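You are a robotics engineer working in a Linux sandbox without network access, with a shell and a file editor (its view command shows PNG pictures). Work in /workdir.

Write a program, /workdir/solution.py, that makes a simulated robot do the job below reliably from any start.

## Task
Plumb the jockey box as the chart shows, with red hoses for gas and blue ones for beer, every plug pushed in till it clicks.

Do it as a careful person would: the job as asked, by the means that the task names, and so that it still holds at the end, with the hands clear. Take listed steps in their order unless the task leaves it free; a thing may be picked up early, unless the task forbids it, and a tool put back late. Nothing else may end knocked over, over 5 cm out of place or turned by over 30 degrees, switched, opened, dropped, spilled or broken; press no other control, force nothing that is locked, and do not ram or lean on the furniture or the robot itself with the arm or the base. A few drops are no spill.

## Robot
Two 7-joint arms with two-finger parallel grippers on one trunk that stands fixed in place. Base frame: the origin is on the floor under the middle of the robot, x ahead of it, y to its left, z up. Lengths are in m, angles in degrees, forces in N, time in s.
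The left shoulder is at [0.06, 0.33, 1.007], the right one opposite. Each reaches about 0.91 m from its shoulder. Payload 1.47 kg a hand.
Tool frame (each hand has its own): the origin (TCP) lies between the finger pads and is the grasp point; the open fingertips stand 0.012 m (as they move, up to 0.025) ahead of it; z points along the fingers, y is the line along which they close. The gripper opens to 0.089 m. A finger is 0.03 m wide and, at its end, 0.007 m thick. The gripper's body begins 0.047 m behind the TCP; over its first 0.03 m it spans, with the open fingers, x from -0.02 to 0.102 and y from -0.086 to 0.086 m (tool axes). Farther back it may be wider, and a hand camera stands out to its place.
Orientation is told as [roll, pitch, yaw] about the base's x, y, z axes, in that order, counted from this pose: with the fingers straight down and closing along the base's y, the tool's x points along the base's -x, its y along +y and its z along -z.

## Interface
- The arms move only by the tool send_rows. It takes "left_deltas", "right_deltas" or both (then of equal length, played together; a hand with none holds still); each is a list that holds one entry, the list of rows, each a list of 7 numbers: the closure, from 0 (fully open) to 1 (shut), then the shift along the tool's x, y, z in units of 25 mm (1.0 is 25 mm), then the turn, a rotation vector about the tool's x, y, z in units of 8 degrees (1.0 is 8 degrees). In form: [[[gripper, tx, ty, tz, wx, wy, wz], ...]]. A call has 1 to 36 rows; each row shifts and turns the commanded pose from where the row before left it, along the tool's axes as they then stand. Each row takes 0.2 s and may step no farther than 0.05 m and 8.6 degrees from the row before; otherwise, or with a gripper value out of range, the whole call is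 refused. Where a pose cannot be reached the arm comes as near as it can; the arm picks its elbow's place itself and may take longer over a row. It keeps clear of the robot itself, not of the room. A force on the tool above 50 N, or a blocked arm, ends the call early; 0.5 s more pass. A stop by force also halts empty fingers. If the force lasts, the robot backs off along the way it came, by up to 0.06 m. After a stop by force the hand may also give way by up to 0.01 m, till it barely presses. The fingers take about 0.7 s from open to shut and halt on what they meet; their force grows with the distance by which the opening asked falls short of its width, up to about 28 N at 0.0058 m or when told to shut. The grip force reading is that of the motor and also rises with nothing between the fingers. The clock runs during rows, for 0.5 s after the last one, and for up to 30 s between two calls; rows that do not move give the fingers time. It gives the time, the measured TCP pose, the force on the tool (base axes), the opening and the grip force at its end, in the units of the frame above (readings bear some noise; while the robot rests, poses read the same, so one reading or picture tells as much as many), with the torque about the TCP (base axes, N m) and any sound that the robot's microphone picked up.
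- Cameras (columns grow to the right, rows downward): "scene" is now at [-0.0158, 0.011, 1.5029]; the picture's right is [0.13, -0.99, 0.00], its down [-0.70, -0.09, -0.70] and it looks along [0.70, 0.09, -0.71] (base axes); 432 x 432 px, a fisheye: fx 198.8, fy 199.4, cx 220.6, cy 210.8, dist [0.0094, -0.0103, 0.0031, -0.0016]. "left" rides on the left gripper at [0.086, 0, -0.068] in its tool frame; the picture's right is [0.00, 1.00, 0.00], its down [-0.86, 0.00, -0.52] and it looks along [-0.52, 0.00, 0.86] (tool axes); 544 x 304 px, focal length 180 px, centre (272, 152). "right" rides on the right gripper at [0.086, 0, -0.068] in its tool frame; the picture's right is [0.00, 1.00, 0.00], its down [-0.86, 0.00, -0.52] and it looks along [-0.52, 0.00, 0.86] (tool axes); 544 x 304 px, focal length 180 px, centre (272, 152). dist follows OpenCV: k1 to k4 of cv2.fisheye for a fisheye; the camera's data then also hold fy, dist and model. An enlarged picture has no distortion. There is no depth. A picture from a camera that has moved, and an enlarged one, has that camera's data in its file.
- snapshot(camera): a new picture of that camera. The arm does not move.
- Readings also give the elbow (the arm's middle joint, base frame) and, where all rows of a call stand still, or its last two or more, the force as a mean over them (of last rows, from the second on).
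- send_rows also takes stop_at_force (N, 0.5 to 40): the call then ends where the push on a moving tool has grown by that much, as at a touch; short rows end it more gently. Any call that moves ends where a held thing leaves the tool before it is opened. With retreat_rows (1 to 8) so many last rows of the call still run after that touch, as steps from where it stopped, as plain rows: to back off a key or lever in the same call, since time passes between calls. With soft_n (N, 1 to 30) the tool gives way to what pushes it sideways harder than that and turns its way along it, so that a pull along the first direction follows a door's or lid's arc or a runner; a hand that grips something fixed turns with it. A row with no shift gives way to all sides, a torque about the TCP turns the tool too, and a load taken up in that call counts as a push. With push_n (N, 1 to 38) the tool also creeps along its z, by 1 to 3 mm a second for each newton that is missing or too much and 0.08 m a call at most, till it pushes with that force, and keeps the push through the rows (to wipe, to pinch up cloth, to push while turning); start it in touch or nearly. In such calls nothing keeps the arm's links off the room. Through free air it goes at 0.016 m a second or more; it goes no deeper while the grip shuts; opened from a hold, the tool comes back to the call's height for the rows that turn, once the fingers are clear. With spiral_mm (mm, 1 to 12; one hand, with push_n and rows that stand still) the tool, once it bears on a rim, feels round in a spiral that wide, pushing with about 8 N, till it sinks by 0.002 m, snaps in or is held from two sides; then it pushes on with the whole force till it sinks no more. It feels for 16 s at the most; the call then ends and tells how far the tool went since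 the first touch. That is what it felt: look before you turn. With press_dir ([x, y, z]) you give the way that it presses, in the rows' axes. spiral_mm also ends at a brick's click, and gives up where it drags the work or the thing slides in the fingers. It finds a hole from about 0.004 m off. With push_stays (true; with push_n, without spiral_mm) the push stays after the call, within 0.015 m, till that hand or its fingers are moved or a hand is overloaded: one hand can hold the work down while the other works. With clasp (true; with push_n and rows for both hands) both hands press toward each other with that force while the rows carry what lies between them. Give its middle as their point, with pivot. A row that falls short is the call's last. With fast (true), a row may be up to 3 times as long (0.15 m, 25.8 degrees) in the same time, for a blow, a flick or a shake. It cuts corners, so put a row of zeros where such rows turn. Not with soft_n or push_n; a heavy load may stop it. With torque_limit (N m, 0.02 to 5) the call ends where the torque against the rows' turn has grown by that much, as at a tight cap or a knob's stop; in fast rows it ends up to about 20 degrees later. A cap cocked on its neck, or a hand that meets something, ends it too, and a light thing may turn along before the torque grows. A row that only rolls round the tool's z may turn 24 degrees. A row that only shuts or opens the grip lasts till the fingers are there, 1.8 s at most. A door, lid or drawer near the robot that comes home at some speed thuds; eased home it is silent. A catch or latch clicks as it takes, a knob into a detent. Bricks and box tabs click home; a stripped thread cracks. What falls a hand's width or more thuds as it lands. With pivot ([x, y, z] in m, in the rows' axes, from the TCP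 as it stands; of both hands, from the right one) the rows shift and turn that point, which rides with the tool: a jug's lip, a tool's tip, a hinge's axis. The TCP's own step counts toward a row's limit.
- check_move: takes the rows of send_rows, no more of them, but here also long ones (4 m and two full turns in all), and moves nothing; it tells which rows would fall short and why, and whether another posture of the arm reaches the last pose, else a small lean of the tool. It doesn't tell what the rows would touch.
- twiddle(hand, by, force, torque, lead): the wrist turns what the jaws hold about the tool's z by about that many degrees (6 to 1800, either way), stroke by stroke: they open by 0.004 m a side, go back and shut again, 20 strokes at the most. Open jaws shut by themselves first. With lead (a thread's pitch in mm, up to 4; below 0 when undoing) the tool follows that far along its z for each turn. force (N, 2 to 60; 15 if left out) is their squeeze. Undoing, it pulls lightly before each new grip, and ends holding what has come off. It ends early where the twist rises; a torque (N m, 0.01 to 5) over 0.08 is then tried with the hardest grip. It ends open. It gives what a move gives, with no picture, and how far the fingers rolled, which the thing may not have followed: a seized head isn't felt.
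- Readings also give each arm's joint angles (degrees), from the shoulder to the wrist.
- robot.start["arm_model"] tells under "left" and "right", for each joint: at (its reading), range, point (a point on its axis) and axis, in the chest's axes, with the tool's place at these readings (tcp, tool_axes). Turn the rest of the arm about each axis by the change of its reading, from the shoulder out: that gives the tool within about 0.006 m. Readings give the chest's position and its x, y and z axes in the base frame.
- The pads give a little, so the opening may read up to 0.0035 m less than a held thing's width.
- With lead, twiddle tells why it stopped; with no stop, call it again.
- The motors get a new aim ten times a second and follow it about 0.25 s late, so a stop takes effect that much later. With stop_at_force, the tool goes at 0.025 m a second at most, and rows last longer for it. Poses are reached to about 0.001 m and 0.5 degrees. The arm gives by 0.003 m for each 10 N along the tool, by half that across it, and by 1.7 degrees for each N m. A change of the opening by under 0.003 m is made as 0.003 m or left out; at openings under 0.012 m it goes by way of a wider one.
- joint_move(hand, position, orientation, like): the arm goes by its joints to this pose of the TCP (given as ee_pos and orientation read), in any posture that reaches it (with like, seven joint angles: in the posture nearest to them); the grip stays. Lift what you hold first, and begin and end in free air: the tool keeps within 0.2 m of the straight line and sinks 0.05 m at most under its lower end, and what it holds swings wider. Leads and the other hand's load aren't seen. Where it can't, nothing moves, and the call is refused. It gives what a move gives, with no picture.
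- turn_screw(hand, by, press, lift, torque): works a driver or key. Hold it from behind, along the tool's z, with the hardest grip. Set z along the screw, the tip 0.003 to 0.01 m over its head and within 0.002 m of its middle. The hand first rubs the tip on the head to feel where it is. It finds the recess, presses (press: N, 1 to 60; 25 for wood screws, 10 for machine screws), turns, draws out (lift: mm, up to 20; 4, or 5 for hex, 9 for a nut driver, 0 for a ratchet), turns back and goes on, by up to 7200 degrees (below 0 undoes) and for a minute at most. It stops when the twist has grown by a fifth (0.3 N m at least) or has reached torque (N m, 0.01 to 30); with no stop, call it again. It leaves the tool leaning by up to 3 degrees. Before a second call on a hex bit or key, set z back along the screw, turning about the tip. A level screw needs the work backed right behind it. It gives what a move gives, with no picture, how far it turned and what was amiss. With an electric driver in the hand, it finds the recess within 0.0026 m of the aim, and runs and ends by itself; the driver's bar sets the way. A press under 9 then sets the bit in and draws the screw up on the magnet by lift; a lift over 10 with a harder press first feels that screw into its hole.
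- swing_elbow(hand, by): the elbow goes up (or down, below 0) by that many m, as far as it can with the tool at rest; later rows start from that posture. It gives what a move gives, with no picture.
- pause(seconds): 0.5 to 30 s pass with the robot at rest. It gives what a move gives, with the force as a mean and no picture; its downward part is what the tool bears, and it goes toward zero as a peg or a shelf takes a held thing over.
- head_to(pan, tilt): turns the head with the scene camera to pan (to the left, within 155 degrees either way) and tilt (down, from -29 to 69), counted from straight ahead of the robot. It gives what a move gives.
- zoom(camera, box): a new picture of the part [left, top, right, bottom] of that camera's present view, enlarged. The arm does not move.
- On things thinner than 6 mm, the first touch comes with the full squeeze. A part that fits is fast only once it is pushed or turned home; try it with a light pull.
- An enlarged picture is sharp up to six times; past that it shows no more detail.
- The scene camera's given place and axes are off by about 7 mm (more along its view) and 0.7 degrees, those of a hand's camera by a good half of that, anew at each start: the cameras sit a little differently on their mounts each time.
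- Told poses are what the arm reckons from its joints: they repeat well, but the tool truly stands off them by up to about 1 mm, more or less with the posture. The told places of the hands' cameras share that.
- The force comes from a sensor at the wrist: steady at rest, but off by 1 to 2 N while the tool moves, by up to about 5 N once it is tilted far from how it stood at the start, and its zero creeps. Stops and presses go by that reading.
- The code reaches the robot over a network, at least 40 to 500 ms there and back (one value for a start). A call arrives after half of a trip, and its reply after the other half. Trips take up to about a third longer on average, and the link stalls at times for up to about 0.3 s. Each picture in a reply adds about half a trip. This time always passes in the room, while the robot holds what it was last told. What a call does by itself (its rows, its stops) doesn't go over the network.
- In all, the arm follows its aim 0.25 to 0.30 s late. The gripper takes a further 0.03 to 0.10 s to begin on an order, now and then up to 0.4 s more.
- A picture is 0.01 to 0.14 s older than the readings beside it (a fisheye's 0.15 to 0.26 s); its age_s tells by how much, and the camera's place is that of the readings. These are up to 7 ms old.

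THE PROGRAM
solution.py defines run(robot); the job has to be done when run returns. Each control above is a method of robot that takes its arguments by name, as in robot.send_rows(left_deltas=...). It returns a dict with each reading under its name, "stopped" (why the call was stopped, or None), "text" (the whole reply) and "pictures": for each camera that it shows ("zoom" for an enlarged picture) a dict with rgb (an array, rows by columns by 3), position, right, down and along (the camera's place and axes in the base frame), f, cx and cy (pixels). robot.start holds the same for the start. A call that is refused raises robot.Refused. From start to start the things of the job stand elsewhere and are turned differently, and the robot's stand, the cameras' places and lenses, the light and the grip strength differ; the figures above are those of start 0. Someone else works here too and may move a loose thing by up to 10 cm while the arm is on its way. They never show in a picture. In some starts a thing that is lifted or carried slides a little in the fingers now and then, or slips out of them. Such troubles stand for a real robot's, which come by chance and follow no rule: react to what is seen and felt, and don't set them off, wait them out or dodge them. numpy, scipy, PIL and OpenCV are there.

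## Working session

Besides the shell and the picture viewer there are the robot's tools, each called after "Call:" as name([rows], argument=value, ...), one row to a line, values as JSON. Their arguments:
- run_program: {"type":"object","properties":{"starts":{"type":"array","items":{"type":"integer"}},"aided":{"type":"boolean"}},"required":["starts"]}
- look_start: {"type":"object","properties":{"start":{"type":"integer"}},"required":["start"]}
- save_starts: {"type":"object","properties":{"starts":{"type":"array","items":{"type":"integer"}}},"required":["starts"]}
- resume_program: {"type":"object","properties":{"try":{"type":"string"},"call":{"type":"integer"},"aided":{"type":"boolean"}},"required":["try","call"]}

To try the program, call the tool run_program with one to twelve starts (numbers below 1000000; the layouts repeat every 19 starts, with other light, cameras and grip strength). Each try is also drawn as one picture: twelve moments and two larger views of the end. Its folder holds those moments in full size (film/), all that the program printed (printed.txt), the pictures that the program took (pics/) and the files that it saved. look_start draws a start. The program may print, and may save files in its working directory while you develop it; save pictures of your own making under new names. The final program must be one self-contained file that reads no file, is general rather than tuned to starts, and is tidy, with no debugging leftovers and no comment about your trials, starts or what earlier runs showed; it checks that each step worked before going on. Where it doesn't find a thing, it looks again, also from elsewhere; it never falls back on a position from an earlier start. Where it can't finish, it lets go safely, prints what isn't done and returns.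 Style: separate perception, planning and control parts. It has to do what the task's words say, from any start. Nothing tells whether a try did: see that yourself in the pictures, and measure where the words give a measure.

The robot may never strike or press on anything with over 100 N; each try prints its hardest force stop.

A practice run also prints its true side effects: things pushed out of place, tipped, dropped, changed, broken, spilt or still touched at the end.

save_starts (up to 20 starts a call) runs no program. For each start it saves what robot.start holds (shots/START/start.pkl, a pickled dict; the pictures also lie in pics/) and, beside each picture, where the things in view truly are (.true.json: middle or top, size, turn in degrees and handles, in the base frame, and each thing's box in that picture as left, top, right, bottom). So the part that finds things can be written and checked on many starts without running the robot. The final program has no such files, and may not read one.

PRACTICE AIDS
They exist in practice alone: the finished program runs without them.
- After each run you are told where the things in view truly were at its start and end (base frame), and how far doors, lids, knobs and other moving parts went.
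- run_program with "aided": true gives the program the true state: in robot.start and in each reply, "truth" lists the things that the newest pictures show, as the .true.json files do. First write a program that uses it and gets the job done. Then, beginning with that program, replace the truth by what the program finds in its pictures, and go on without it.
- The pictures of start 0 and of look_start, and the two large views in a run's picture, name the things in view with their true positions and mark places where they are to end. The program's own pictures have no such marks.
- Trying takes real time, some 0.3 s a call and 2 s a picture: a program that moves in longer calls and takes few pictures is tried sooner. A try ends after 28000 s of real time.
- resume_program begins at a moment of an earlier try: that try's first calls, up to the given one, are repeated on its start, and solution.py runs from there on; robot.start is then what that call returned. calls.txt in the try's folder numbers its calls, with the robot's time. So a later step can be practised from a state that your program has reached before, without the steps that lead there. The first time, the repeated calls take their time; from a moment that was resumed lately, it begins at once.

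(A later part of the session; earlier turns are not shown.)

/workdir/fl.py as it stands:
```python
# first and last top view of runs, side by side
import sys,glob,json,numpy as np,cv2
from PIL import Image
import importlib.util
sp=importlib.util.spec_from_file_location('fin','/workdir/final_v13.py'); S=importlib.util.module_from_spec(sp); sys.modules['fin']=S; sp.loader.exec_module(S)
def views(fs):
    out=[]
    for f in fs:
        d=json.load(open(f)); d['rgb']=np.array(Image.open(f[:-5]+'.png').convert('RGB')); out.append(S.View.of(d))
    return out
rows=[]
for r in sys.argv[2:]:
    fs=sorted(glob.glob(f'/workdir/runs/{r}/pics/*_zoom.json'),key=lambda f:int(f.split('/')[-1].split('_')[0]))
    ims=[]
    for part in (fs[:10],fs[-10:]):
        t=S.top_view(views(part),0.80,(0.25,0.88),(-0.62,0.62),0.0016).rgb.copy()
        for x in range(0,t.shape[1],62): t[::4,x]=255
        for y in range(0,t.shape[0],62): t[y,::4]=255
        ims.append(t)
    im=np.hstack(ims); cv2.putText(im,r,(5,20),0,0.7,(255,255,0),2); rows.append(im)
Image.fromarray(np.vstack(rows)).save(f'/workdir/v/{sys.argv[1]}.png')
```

View /workdir/v/fa.png

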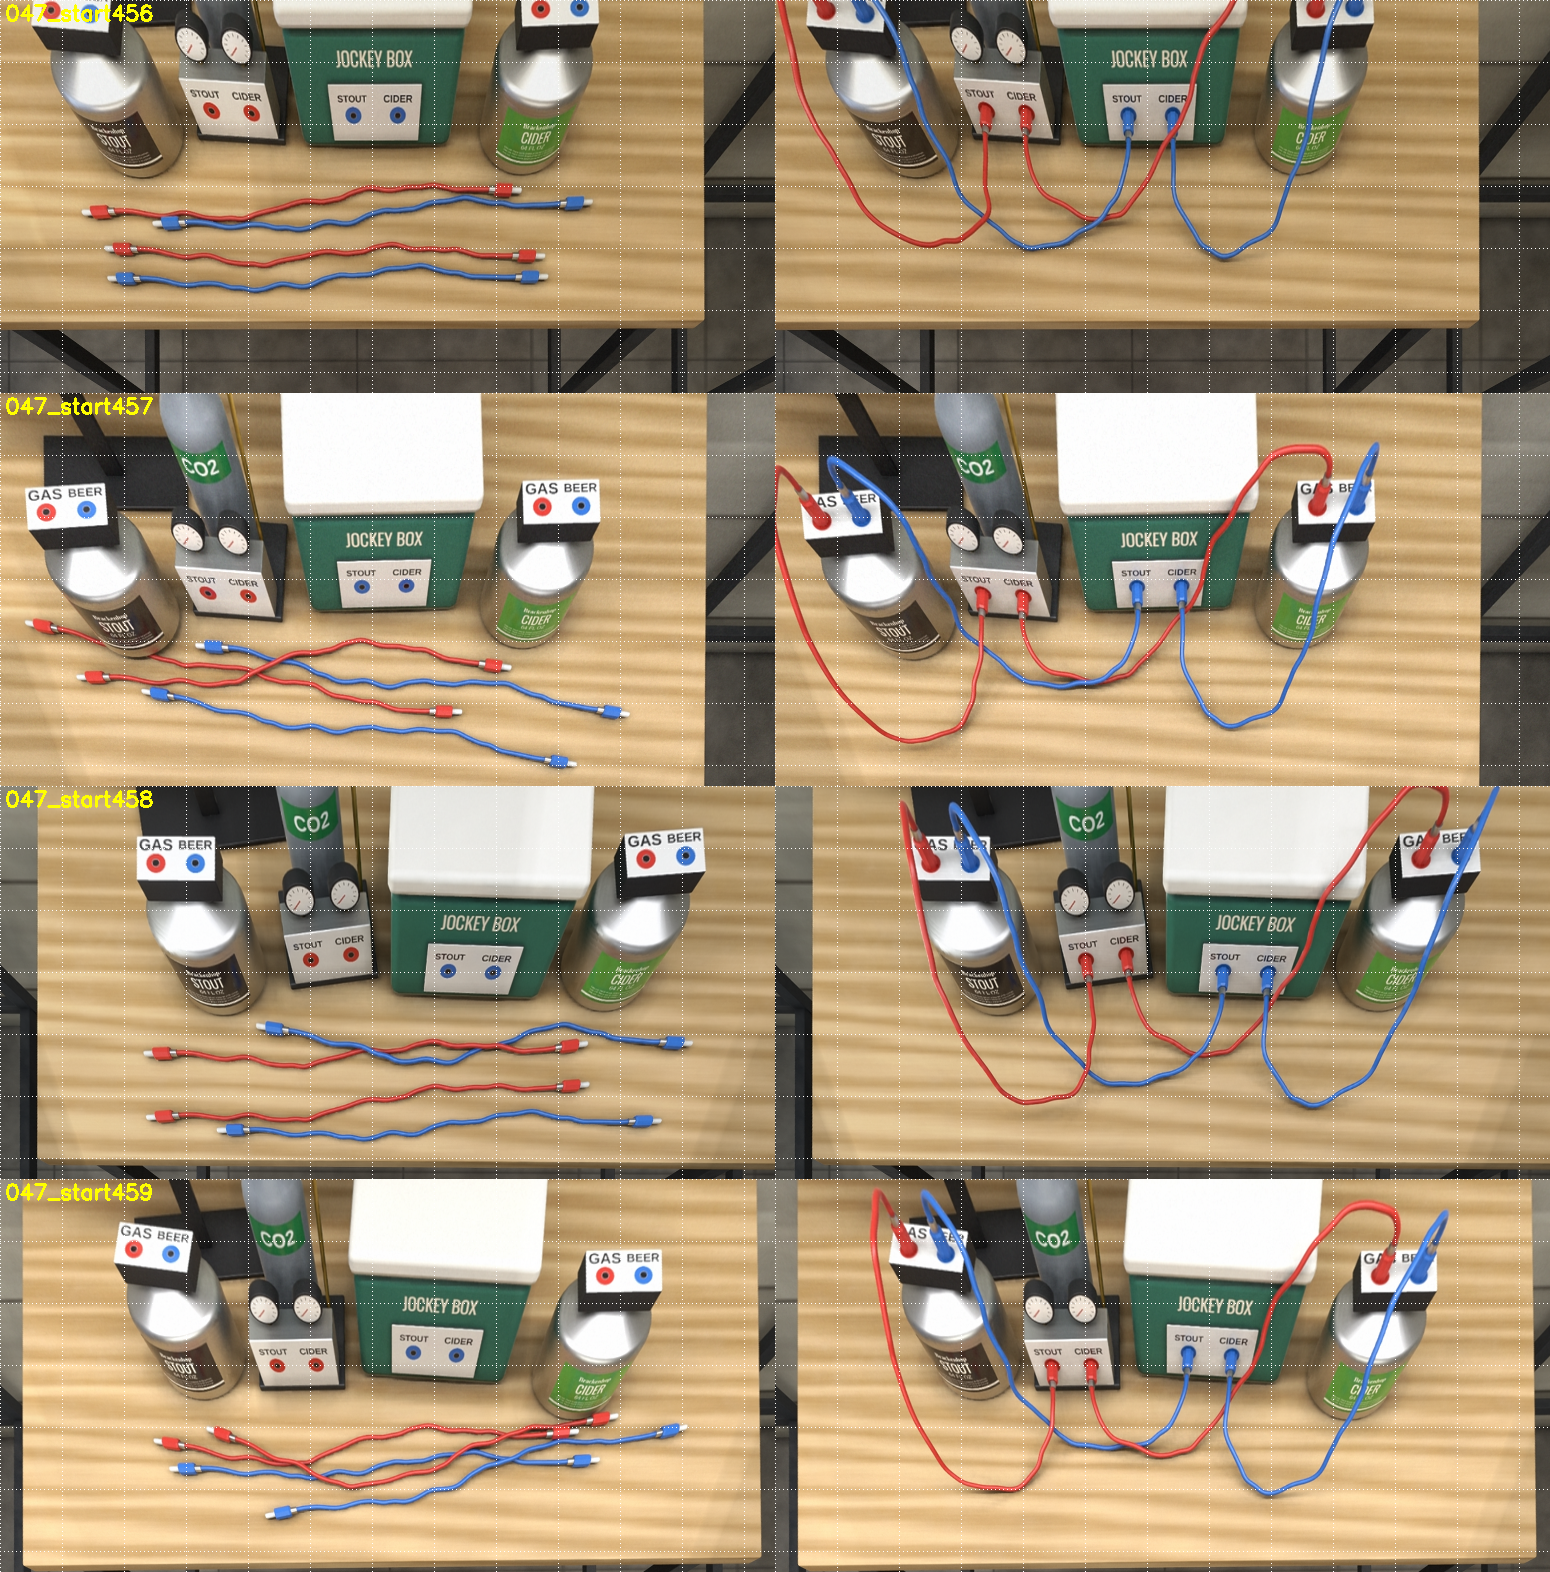

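View /workdir/v/fb.png

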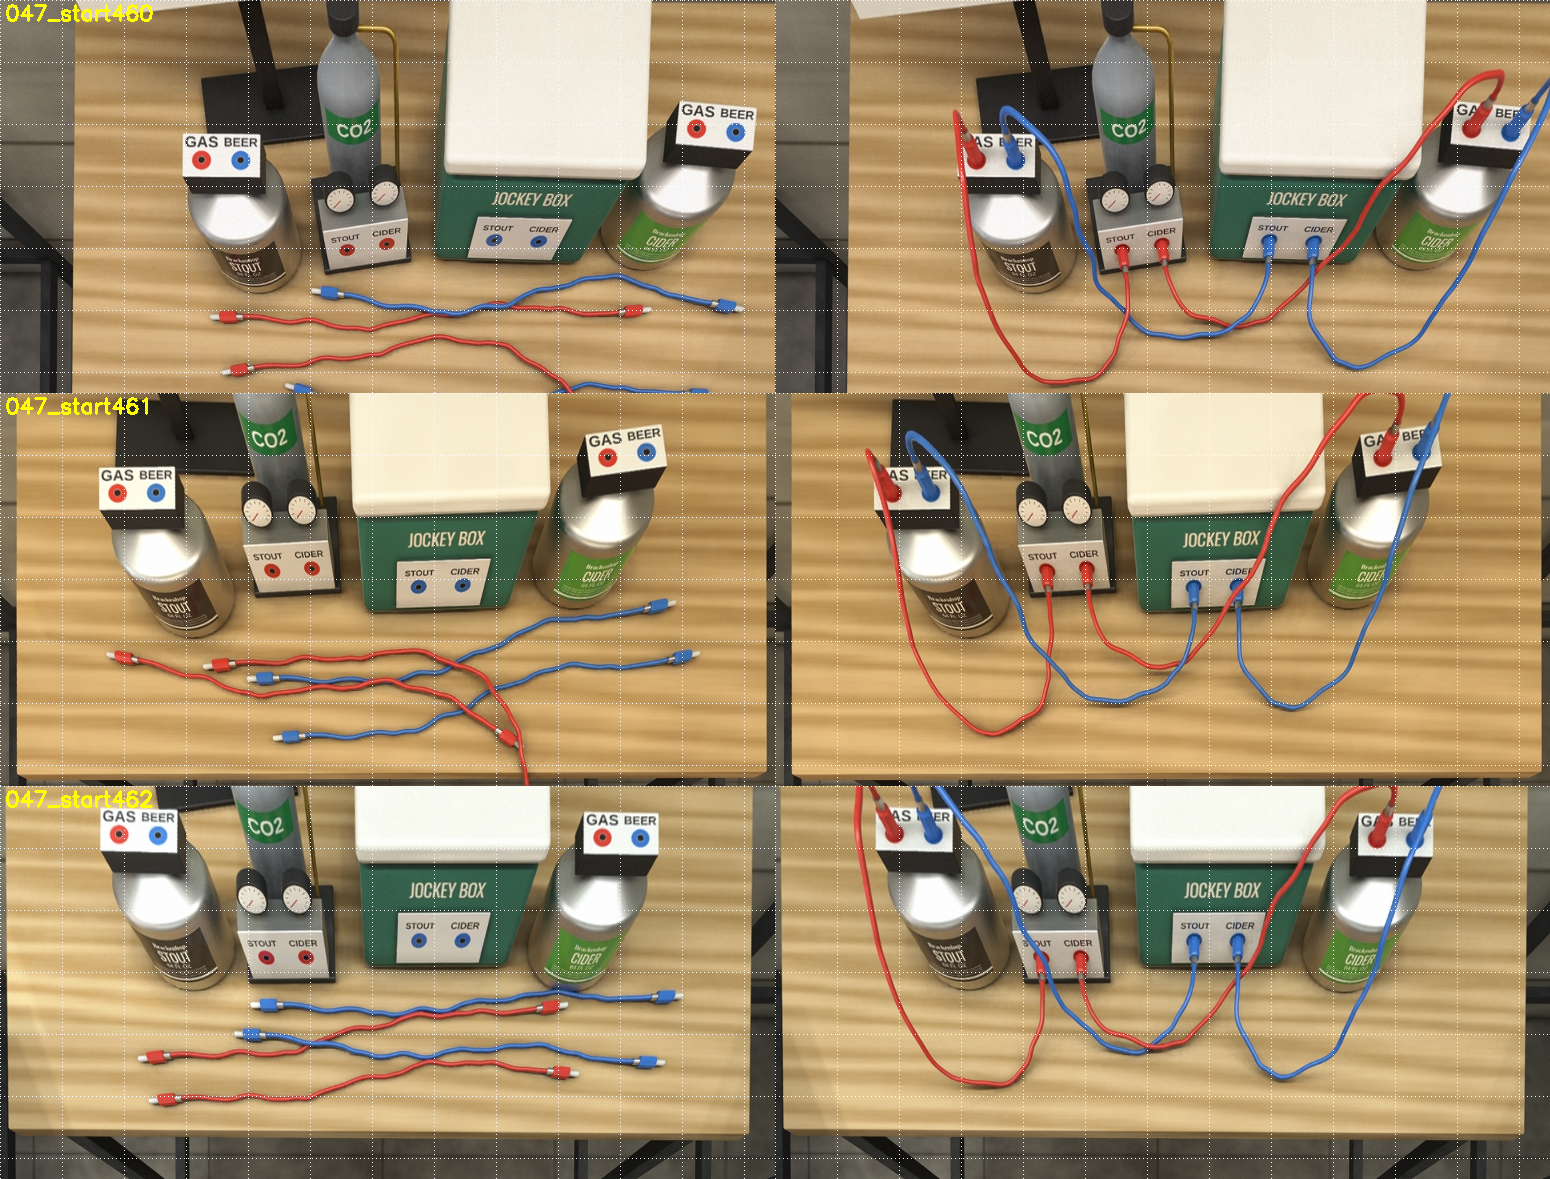

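View /workdir/v/fc.png

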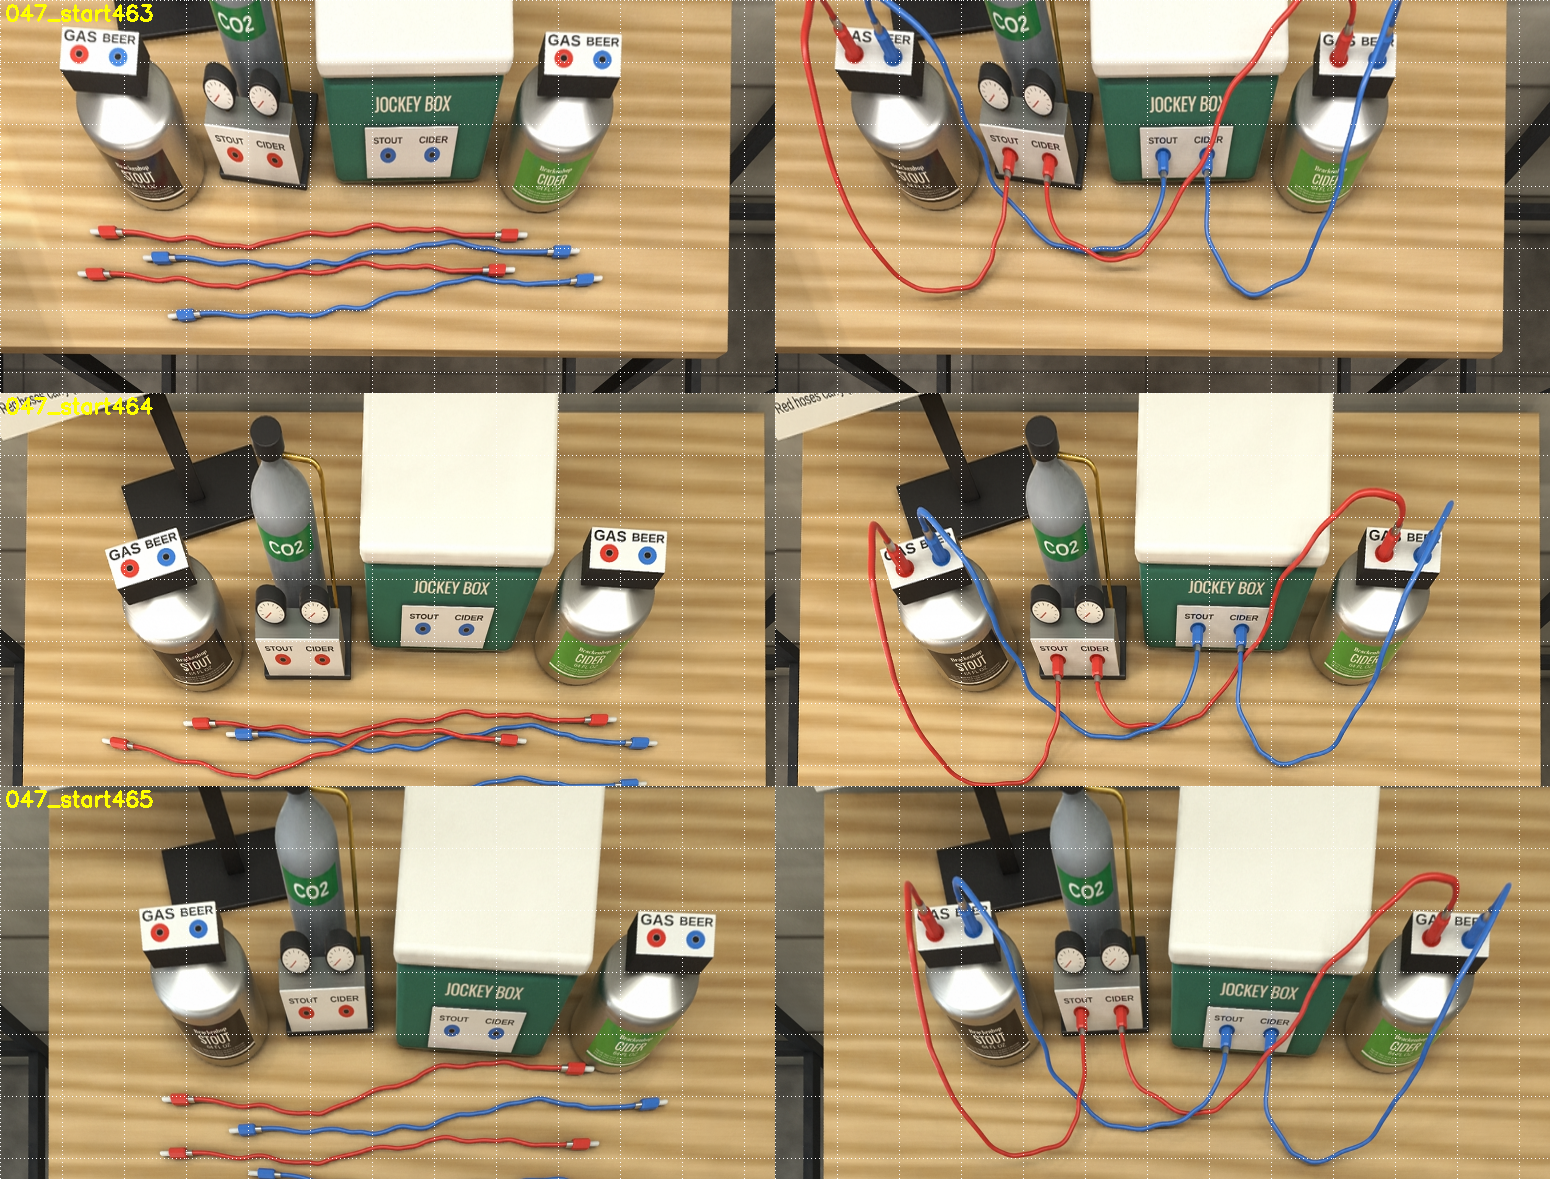

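Call:
run_program(starts=[466,467,468,469,470,471,472,473,474])

```text
start 466: the program ran to its end; ended at 1327 s after 530 calls; force stops 0; side effects: none; picture: runs/048_start466/film.png
truly, at the start (base frame, m): blue hose middle [0.28, -0.073, 0.744]; blue hose plug middle [0.272, 0.273, 0.748], turned 173.0 degrees; blue hose plug middle [0.286, -0.418, 0.748], turned 150.0 degrees; red hose middle [0.359, 0.052, 0.744]; red hose plug middle [0.388, 0.396, 0.748], turned 159.0 degrees; red hose plug middle [0.321, -0.291, 0.748], turned 60.0 degrees; blue hose middle [0.36, -0.239, 0.748]; blue hose plug middle [0.397, 0.071, 0.749], turned -120.0 degrees; blue hose plug middle [0.402, -0.566, 0.748], turned -14.0 degrees; red hose middle [0.399, 0.004, 0.748]; red hose plug middle [0.437, 0.345, 0.748], turned 159.0 degrees; red hose plug middle [0.301, -0.322, 0.75], turned -106.0 degrees; twin gas regulator middle [0.578, 0.046, 0.873], turned -93.0 degrees; small stout keg middle [0.512, 0.222, 0.823], turned -92.0 degrees
truly, at the end (base frame, m): blue hose middle [0.376, -0.347, 0.863]; blue hose plug middle [0.484, -0.23, 0.8], turned -77.0 degrees; blue hose plug middle [0.507, -0.452, 0.917], turned -120.0 degrees; red hose middle [0.372, 0.2, 0.855]; red hose plug middle [0.513, 0.248, 0.917], turned -60.0 degrees; red hose plug middle [0.489, 0.082, 0.792], turned -137.0 degrees; blue hose middle [0.437, 0.044, 0.841]; blue hose plug middle [0.511, 0.196, 0.917], turned -60.0 degrees; blue hose plug middle [0.487, -0.16, 0.8], turned -177.0 degrees; red hose middle [0.443, -0.194, 0.833]; red hose plug middle [0.486, 0.018, 0.792], turned -39.0 degrees; red hose plug middle [0.507, -0.4, 0.917], turned -120.0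 degrees
All four hoses are plugged in, each plug with a click.

start 467: the program ran to its end; ended at 3081 s after 1269 calls; force stops 0; side effects: none; picture: runs/048_start467/film.png
truly, at the start (base frame, m): blue hose middle [0.295, -0.036, 0.744]; blue hose plug middle [0.287, 0.31, 0.748], turned 165.0 degrees; blue hose plug middle [0.309, -0.382, 0.748], turned 154.0 degrees; red hose middle [0.353, 0.048, 0.746]; red hose plug middle [0.339, 0.385, 0.748], turned 160.0 degrees; red hose plug middle [0.317, -0.282, 0.748], turned 48.0 degrees; blue hose middle [0.333, -0.136, 0.748]; blue hose plug middle [0.358, 0.198, 0.748], turned 145.0 degrees; blue hose plug middle [0.353, -0.475, 0.748], turned 2.0 degrees; red hose middle [0.404, 0.047, 0.744]; red hose plug middle [0.419, 0.392, 0.748], turned 175.0 degrees; red hose plug middle [0.389, -0.299, 0.748], turned 173.0 degrees; twin gas regulator middle [0.578, 0.152, 0.873], turned -90.0 degrees
truly, at the end (base frame, m): blue hose middle [0.395, -0.238, 0.861]; blue hose plug middle [0.488, -0.11, 0.8], turned -56.0 degrees; blue hose plug middle [0.533, -0.351, 0.917], turned -120.0 degrees; red hose middle [0.427, 0.272, 0.872]; red hose plug middle [0.528, 0.366, 0.917], turned 117.0 degrees; red hose plug middle [0.488, 0.184, 0.792], turned 88.0 degrees; blue hose middle [0.407, 0.167, 0.825]; blue hose plug middle [0.541, 0.316, 0.917], turned -61.0 degrees; blue hose plug middle [0.493, -0.04, 0.8], turned -96.0 degrees; red hose middle [0.453, -0.093, 0.84]; red hose plug middle [0.488, 0.12, 0.792], turned -39.0 degrees; red hose plug middle [0.526, -0.299, 0.917], turned -120.0 degrees
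the hose could not be lifted; trying again
the hose could not be lifted; trying again
the hose could not be lifted; trying again
the hose could not be lifted; trying again
the hose could not be lifted; trying again
the hose could not be lifted; trying again
the hose could not be lifted; trying again
the red hose does not show where it was seen; trying again
All four hoses are plugged in, each plug with a click.

start 468: the program ran to its end; ended at 1441 s after 530 calls; force stops 0; side effects: none; picture: runs/048_start468/film.png
truly, at the start (base frame, m): blue hose middle [0.417, 0.048, 0.746]; blue hose plug middle [0.437, 0.394, 0.748], turned -124.0 degrees; blue hose plug middle [0.392, -0.298, 0.748], turned -172.0 degrees; red hose middle [0.423, 0.016, 0.744]; red hose plug middle [0.38, 0.357, 0.748], turned -163.0 degrees; red hose plug middle [0.464, -0.325, 0.748], turned -167.0 degrees; blue hose middle [0.502, 0.105, 0.744]; blue hose plug middle [0.503, 0.451, 0.748], turned 178.0 degrees; blue hose plug middle [0.5, -0.24, 0.748], turned 175.0 degrees; red hose middle [0.617, 0.197, 0.744]; red hose plug middle [0.658, 0.534, 0.748], turned 93.0 degrees; red hose plug middle [0.589, -0.144, 0.748], turned 173.0 degrees
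truly, at the end (base frame, m): blue hose middle [0.537, -0.185, 0.862]; blue hose plug middle [0.651, -0.069, 0.8], turned -43.0 degrees; blue hose plug middle [0.662, -0.299, 0.917], turned -120.0 degrees; red hose middle [0.513, 0.352, 0.858]; red hose plug middle [0.653, 0.41, 0.917], turned -59.0 degrees; red hose plug middle [0.637, 0.232, 0.792], turned -95.0 degrees; blue hose middle [0.583, 0.194, 0.835]; blue hose plug middle [0.656, 0.358, 0.917], turned -60.0 degrees; blue hose plug middle [0.654, 0.001, 0.8], turned -163.0 degrees; red hose middle [0.606, -0.046, 0.843]; red hose plug middle [0.634, 0.168, 0.792], turned -2.0 degrees; red hose plug middle [0.663, -0.247, 0.917], turned -120.0 degrees
All four hoses are plugged in, each plug with a click.

start 469: the program ran to its end; ended at 1290 s after 466 calls; force stops 0; side effects: none; picture: runs/048_start469/film.png
truly, at the start (base frame, m): blue hose middle [0.288, -0.192, 0.744]; blue hose plug middle [0.265, 0.153, 0.748], turned -178.0 degrees; blue hose plug middle [0.308, -0.537, 0.748], turned -180.0 degrees; red hose middle [0.334, 0.018, 0.744]; red hose plug middle [0.329, 0.364, 0.748], turned 174.0 degrees; red hose plug middle [0.34, -0.328, 0.748], turned 142.0 degrees; blue hose middle [0.383, -0.17, 0.744]; blue hose plug middle [0.36, 0.175, 0.748], turned 52.0 degrees; blue hose plug middle [0.391, -0.513, 0.748], turned 127.0 degrees; red hose middle [0.413, -0.13, 0.746]; red hose plug middle [0.401, 0.208, 0.748], turned -157.0 degrees; red hose plug middle [0.338, -0.464, 0.748], turned 170.0 degrees; small cider keg middle [0.515, -0.425, 0.823], turned -90.0 degrees; jockey box middle [0.68, -0.188, 0.874], turned -94.0 degrees; twin gas regulator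 middle [0.577, 0.053, 0.873], turned -83.0 degrees
truly, at the end (base frame, m): blue hose middle [0.389, -0.332, 0.862]; blue hose plug middle [0.495, -0.211, 0.8], turned -36.0 degrees; blue hose plug middle [0.515, -0.451, 0.917], turned -119.0 degrees; red hose middle [0.364, 0.179, 0.866]; red hose plug middle [0.515, 0.256, 0.917], turned -60.0 degrees; red hose plug middle [0.483, 0.074, 0.792], turned 179.0 degrees; blue hose middle [0.405, 0.053, 0.837]; blue hose plug middle [0.515, 0.204, 0.917], turned -60.0 degrees; blue hose plug middle [0.5, -0.141, 0.8], turned 145.0 degrees; red hose middle [0.452, -0.199, 0.843]; red hose plug middle [0.49, 0.01, 0.792], turned -21.0 degrees; red hose plug middle [0.515, -0.399, 0.917], turned -119.0 degrees
the hose could not be lifted; trying again
All four hoses are plugged in, each plug with a click.

start 470: the program ran to its end; ended at 2241 s after 837 calls; force stops 0; side effects: none; picture: runs/048_start470/film.png
truly, at the start (base frame, m): blue hose middle [0.334, -0.092, 0.744]; blue hose plug middle [0.314, 0.254, 0.748], turned -179.0 degrees; blue hose plug middle [0.35, -0.437, 0.748], turned 179.0 degrees; red hose middle [0.371, 0.06, 0.744]; red hose plug middle [0.369, 0.405, 0.748], turned 178.0 degrees; red hose plug middle [0.373, -0.286, 0.748], turned 178.0 degrees; blue hose middle [0.531, -0.108, 0.744]; blue hose plug middle [0.494, 0.235, 0.748], turned 177.0 degrees; blue hose plug middle [0.566, -0.452, 0.748], turned 9.0 degrees; red hose middle [0.469, 0.061, 0.744]; red hose plug middle [0.485, 0.406, 0.748], turned 175.0 degrees; red hose plug middle [0.454, -0.284, 0.748], turned 175.0 degrees; small cider keg middle [0.577, -0.265, 0.829], turned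 -92.0 degrees; jockey box middle [0.711, -0.03, 0.874], turned -87.0 degrees
truly, at the end (base frame, m): blue hose middle [0.431, -0.202, 0.864]; blue hose plug middle [0.531, -0.075, 0.8], turned -85.0 degrees; blue hose plug middle [0.571, -0.292, 0.917], turned -120.0 degrees; red hose middle [0.441, 0.379, 0.815]; red hose plug middle [0.589, 0.407, 0.917], turned -60.0 degrees; red hose plug middle [0.523, 0.242, 0.792], turned -100.0 degrees; blue hose middle [0.467, 0.184, 0.852]; blue hose plug middle [0.593, 0.355, 0.917], turned -20.0 degrees; blue hose plug middle [0.527, -0.005, 0.8], turned -124.0 degrees; red hose middle [0.495, -0.039, 0.833]; red hose plug middle [0.524, 0.177, 0.792], turned -60.0 degrees; red hose plug middle [0.571, -0.24, 0.917], turned -120.0 degrees
the plug has slipped in the fingers; trying again
no click at the blue cider socket of the box; trying again
All four hoses are plugged in, each plug with a click.

start 471: the program ran to its end; ended at 1611 s after 622 calls; force stops 0; side effects: none; picture: runs/048_start471/film.png
truly, at the start (base frame, m): blue hose middle [0.326, -0.138, 0.745]; blue hose plug middle [0.295, 0.207, 0.748], turned 158.0 degrees; blue hose plug middle [0.368, -0.481, 0.749], turned -28.0 degrees; red hose middle [0.376, -0.032, 0.746]; red hose plug middle [0.359, 0.311, 0.748], turned -168.0 degrees; red hose plug middle [0.393, -0.375, 0.748], turned -3.0 degrees; blue hose middle [0.373, -0.239, 0.744]; blue hose plug middle [0.423, 0.1, 0.748], turned 158.0 degrees; blue hose plug middle [0.329, -0.579, 0.748], turned 175.0 degrees; red hose middle [0.467, 0.022, 0.744]; red hose plug middle [0.482, 0.367, 0.748], turned 175.0 degrees; red hose plug middle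 [0.453, -0.324, 0.748], turned 175.0 degrees; small cider keg middle [0.583, -0.411, 0.823], turned -85.0 degrees; jockey box middle [0.685, -0.18, 0.874], turned -90.0 degrees; twin gas regulator middle [0.608, 0.056, 0.873], turned -91.0 degrees
truly, at the end (base frame, m): blue hose middle [0.438, 0.044, 0.851]; blue hose plug middle [0.574, 0.2, 0.917], turned -31.0 degrees; blue hose plug middle [0.502, -0.146, 0.8], turned -106.0 degrees; red hose middle [0.469, -0.179, 0.858]; red hose plug middle [0.517, 0.025, 0.792], turned -37.0 degrees; red hose plug middle [0.58, -0.385, 0.917], turned -121.0 degrees; blue hose middle [0.433, -0.347, 0.86]; blue hose plug middle [0.503, -0.216, 0.8], turned -32.0 degrees; blue hose plug middle [0.585, -0.437, 0.917], turned -120.0 degrees; red hose middle [0.422, 0.216, 0.815]; red hose plug middle [0.575, 0.253, 0.917], turned -61.0 degrees; red hose plug middle [0.518, 0.089, 0.792], turned -103.0 degrees
All four hoses are plugged in, each plug with a click.

start 472: the program ran to its end; ended at 1410 s after 525 calls; force stops 0; side effects: none; picture: runs/048_start472/film.png
truly, at the start (base frame, m): blue hose middle [0.407, 0.032, 0.746]; blue hose plug middle [0.405, 0.359, 0.748], turned -36.0 degrees; blue hose plug middle [0.45, -0.297, 0.748], turned 81.0 degrees; red hose middle [0.446, 0.095, 0.744]; red hose plug middle [0.491, 0.436, 0.748], turned 165.0 degrees; red hose plug middle [0.392, -0.244, 0.748], turned -176.0 degrees; blue hose middle [0.489, -0.053, 0.744]; blue hose plug middle [0.489, 0.293, 0.748], turned 178.0 degrees; blue hose plug middle [0.487, -0.398, 0.748], turned 176.0 degrees; red hose middle [0.537, 0.053, 0.744]; red hose plug middle [0.54, 0.398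, 0.748], turned 177.0 degrees; red hose plug middle [0.534, -0.293, 0.748], turned 177.0 degrees
truly, at the end (base frame, m): blue hose middle [0.54, -0.209, 0.861]; blue hose plug middle [0.627, -0.08, 0.8], turned -20.0 degrees; blue hose plug middle [0.682, -0.308, 0.917], turned -121.0 degrees; red hose middle [0.512, 0.343, 0.858]; red hose plug middle [0.665, 0.406, 0.917], turned -60.0 degrees; red hose plug middle [0.616, 0.229, 0.792], turned -86.0 degrees; blue hose middle [0.558, 0.194, 0.836]; blue hose plug middle [0.665, 0.354, 0.917], turned -60.0 degrees; blue hose plug middle [0.625, -0.009, 0.8], turned -149.0 degrees; red hose middle [0.575, -0.05, 0.853]; red hose plug middle [0.622, 0.165, 0.792], turned -41.0 degrees; red hose plug middle [0.666, -0.258, 0.917], turned -121.0 degrees
All four hoses are plugged in, each plug with a click.

start 473: the program ran to its end; ended at 1288 s after 506 calls; force stops 0; side effects: none; picture: runs/048_start473/film.png
truly, at the start (base frame, m): blue hose middle [0.305, -0.047, 0.744]; blue hose plug middle [0.314, 0.299, 0.748], turned 177.0 degrees; blue hose plug middle [0.294, -0.392, 0.748], turned 175.0 degrees; red hose middle [0.395, 0.162, 0.746]; red hose plug middle [0.375, 0.501, 0.748], turned -18.0 degrees; red hose plug middle [0.448, -0.177, 0.748], turned 160.0 degrees; blue hose middle [0.374, 0.022, 0.744]; blue hose plug middle [0.4, 0.364, 0.748], turned -175.0 degrees; blue hose plug middle [0.368, -0.323, 0.748], turned -146.0 degrees; red hose middle [0.454, 0.051, 0.744]; red hose plug middle [0.444, 0.397, 0.748], turned 179.0 degrees; red hose plug middle [0.464, -0.294, 0.748], turned 179.0 degrees; twin gas regulator middle [0.634, 0.194, 0.873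], turned -99.0 degrees; small stout keg middle [0.575, 0.373, 0.823], turned -92.0 degrees; small cider keg middle [0.565, -0.275, 0.823], turned -90.0 degrees
truly, at the end (base frame, m): blue hose middle [0.433, -0.195, 0.861]; blue hose plug middle [0.538, -0.076, 0.8], turned -32.0 degrees; blue hose plug middle [0.565, -0.301, 0.917], turned -120.0 degrees; red hose middle [0.475, -0.026, 0.864]; red hose plug middle [0.54, 0.177, 0.792], turned 2.0 degrees; red hose plug middle [0.565, -0.249, 0.917], turned -120.0 degrees; blue hose middle [0.477, 0.195, 0.83]; blue hose plug middle [0.574, 0.347, 0.917], turned -60.0 degrees; blue hose plug middle [0.539, -0.006, 0.8], turned 131.0 degrees; red hose middle [0.432, 0.363, 0.864]; red hose plug middle [0.576, 0.399, 0.917], turned -60.0 degrees; red hose plug middle [0.55, 0.24, 0.792], turned -100.0 degrees
All four hoses are plugged in, each plug with a click.

start 474: the program ran to its end; ended at 1298 s after 546 calls; force stops 0; side effects: none; picture: runs/048_start474/film.png
truly, at the start (base frame, m): blue hose middle [0.297, 0.017, 0.744]; blue hose plug middle [0.288, 0.363, 0.748], turned 180.0 degrees; blue hose plug middle [0.303, -0.328, 0.748], turned 177.0 degrees; red hose middle [0.361, 0.264, 0.746]; red hose plug middle [0.388, 0.609, 0.748], turned 148.0 degrees; red hose plug middle [0.355, -0.082, 0.748], turned -151.0 degrees; blue hose middle [0.349, 0.061, 0.744]; blue hose plug middle [0.345, 0.407, 0.748], turned 170.0 degrees; blue hose plug middle [0.351, -0.284, 0.748], turned -173.0 degrees; red hose middle [0.403, 0.089, 0.744]; red hose plug middle [0.391, 0.432, 0.748], turned 119.0 degrees; red hose plug middle [0.408, -0.255, 0.748], turned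 174.0 degrees; small cider keg middle [0.52, -0.234, 0.823], turned -95.0 degrees; twin gas regulator middle [0.575, 0.25, 0.873], turned -85.0 degrees; small stout keg middle [0.515, 0.422, 0.823], turned -91.0 degrees; jockey box middle [0.708, 0.009, 0.874], turned -91.0 degrees
truly, at the end (base frame, m): blue hose middle [0.4, -0.139, 0.864]; blue hose plug middle [0.525, -0.023, 0.8], turned -63.0 degrees; blue hose plug middle [0.517, -0.26, 0.917], turned -120.0 degrees; red hose middle [0.371, 0.388, 0.853]; red hose plug middle [0.516, 0.448, 0.917], turned -60.0 degrees; red hose plug middle [0.482, 0.274, 0.792], turned -144.0 degrees; blue hose middle [0.434, 0.237, 0.838]; blue hose plug middle [0.515, 0.396, 0.917], turned -59.0 degrees; blue hose plug middle [0.526, 0.047, 0.8], turned -128.0 degrees; red hose middle [0.464, -0.005, 0.838]; red hose plug middle [0.488, 0.21, 0.792], turned 0.0 degrees; red hose plug middle [0.522, -0.208, 0.917], turned -120.0 degrees
the hose could not be lifted; trying again
All four hoses are plugged in, each plug with a click.
```

```bash
cd /workdir && python fl.py fa 048_start466 048_start467 048_start468; python fl.py fb 048_start469 048_start470 048_start471; python fl.py fc 048_start472 048_start473 048_start474
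```

```text
(no output)
```

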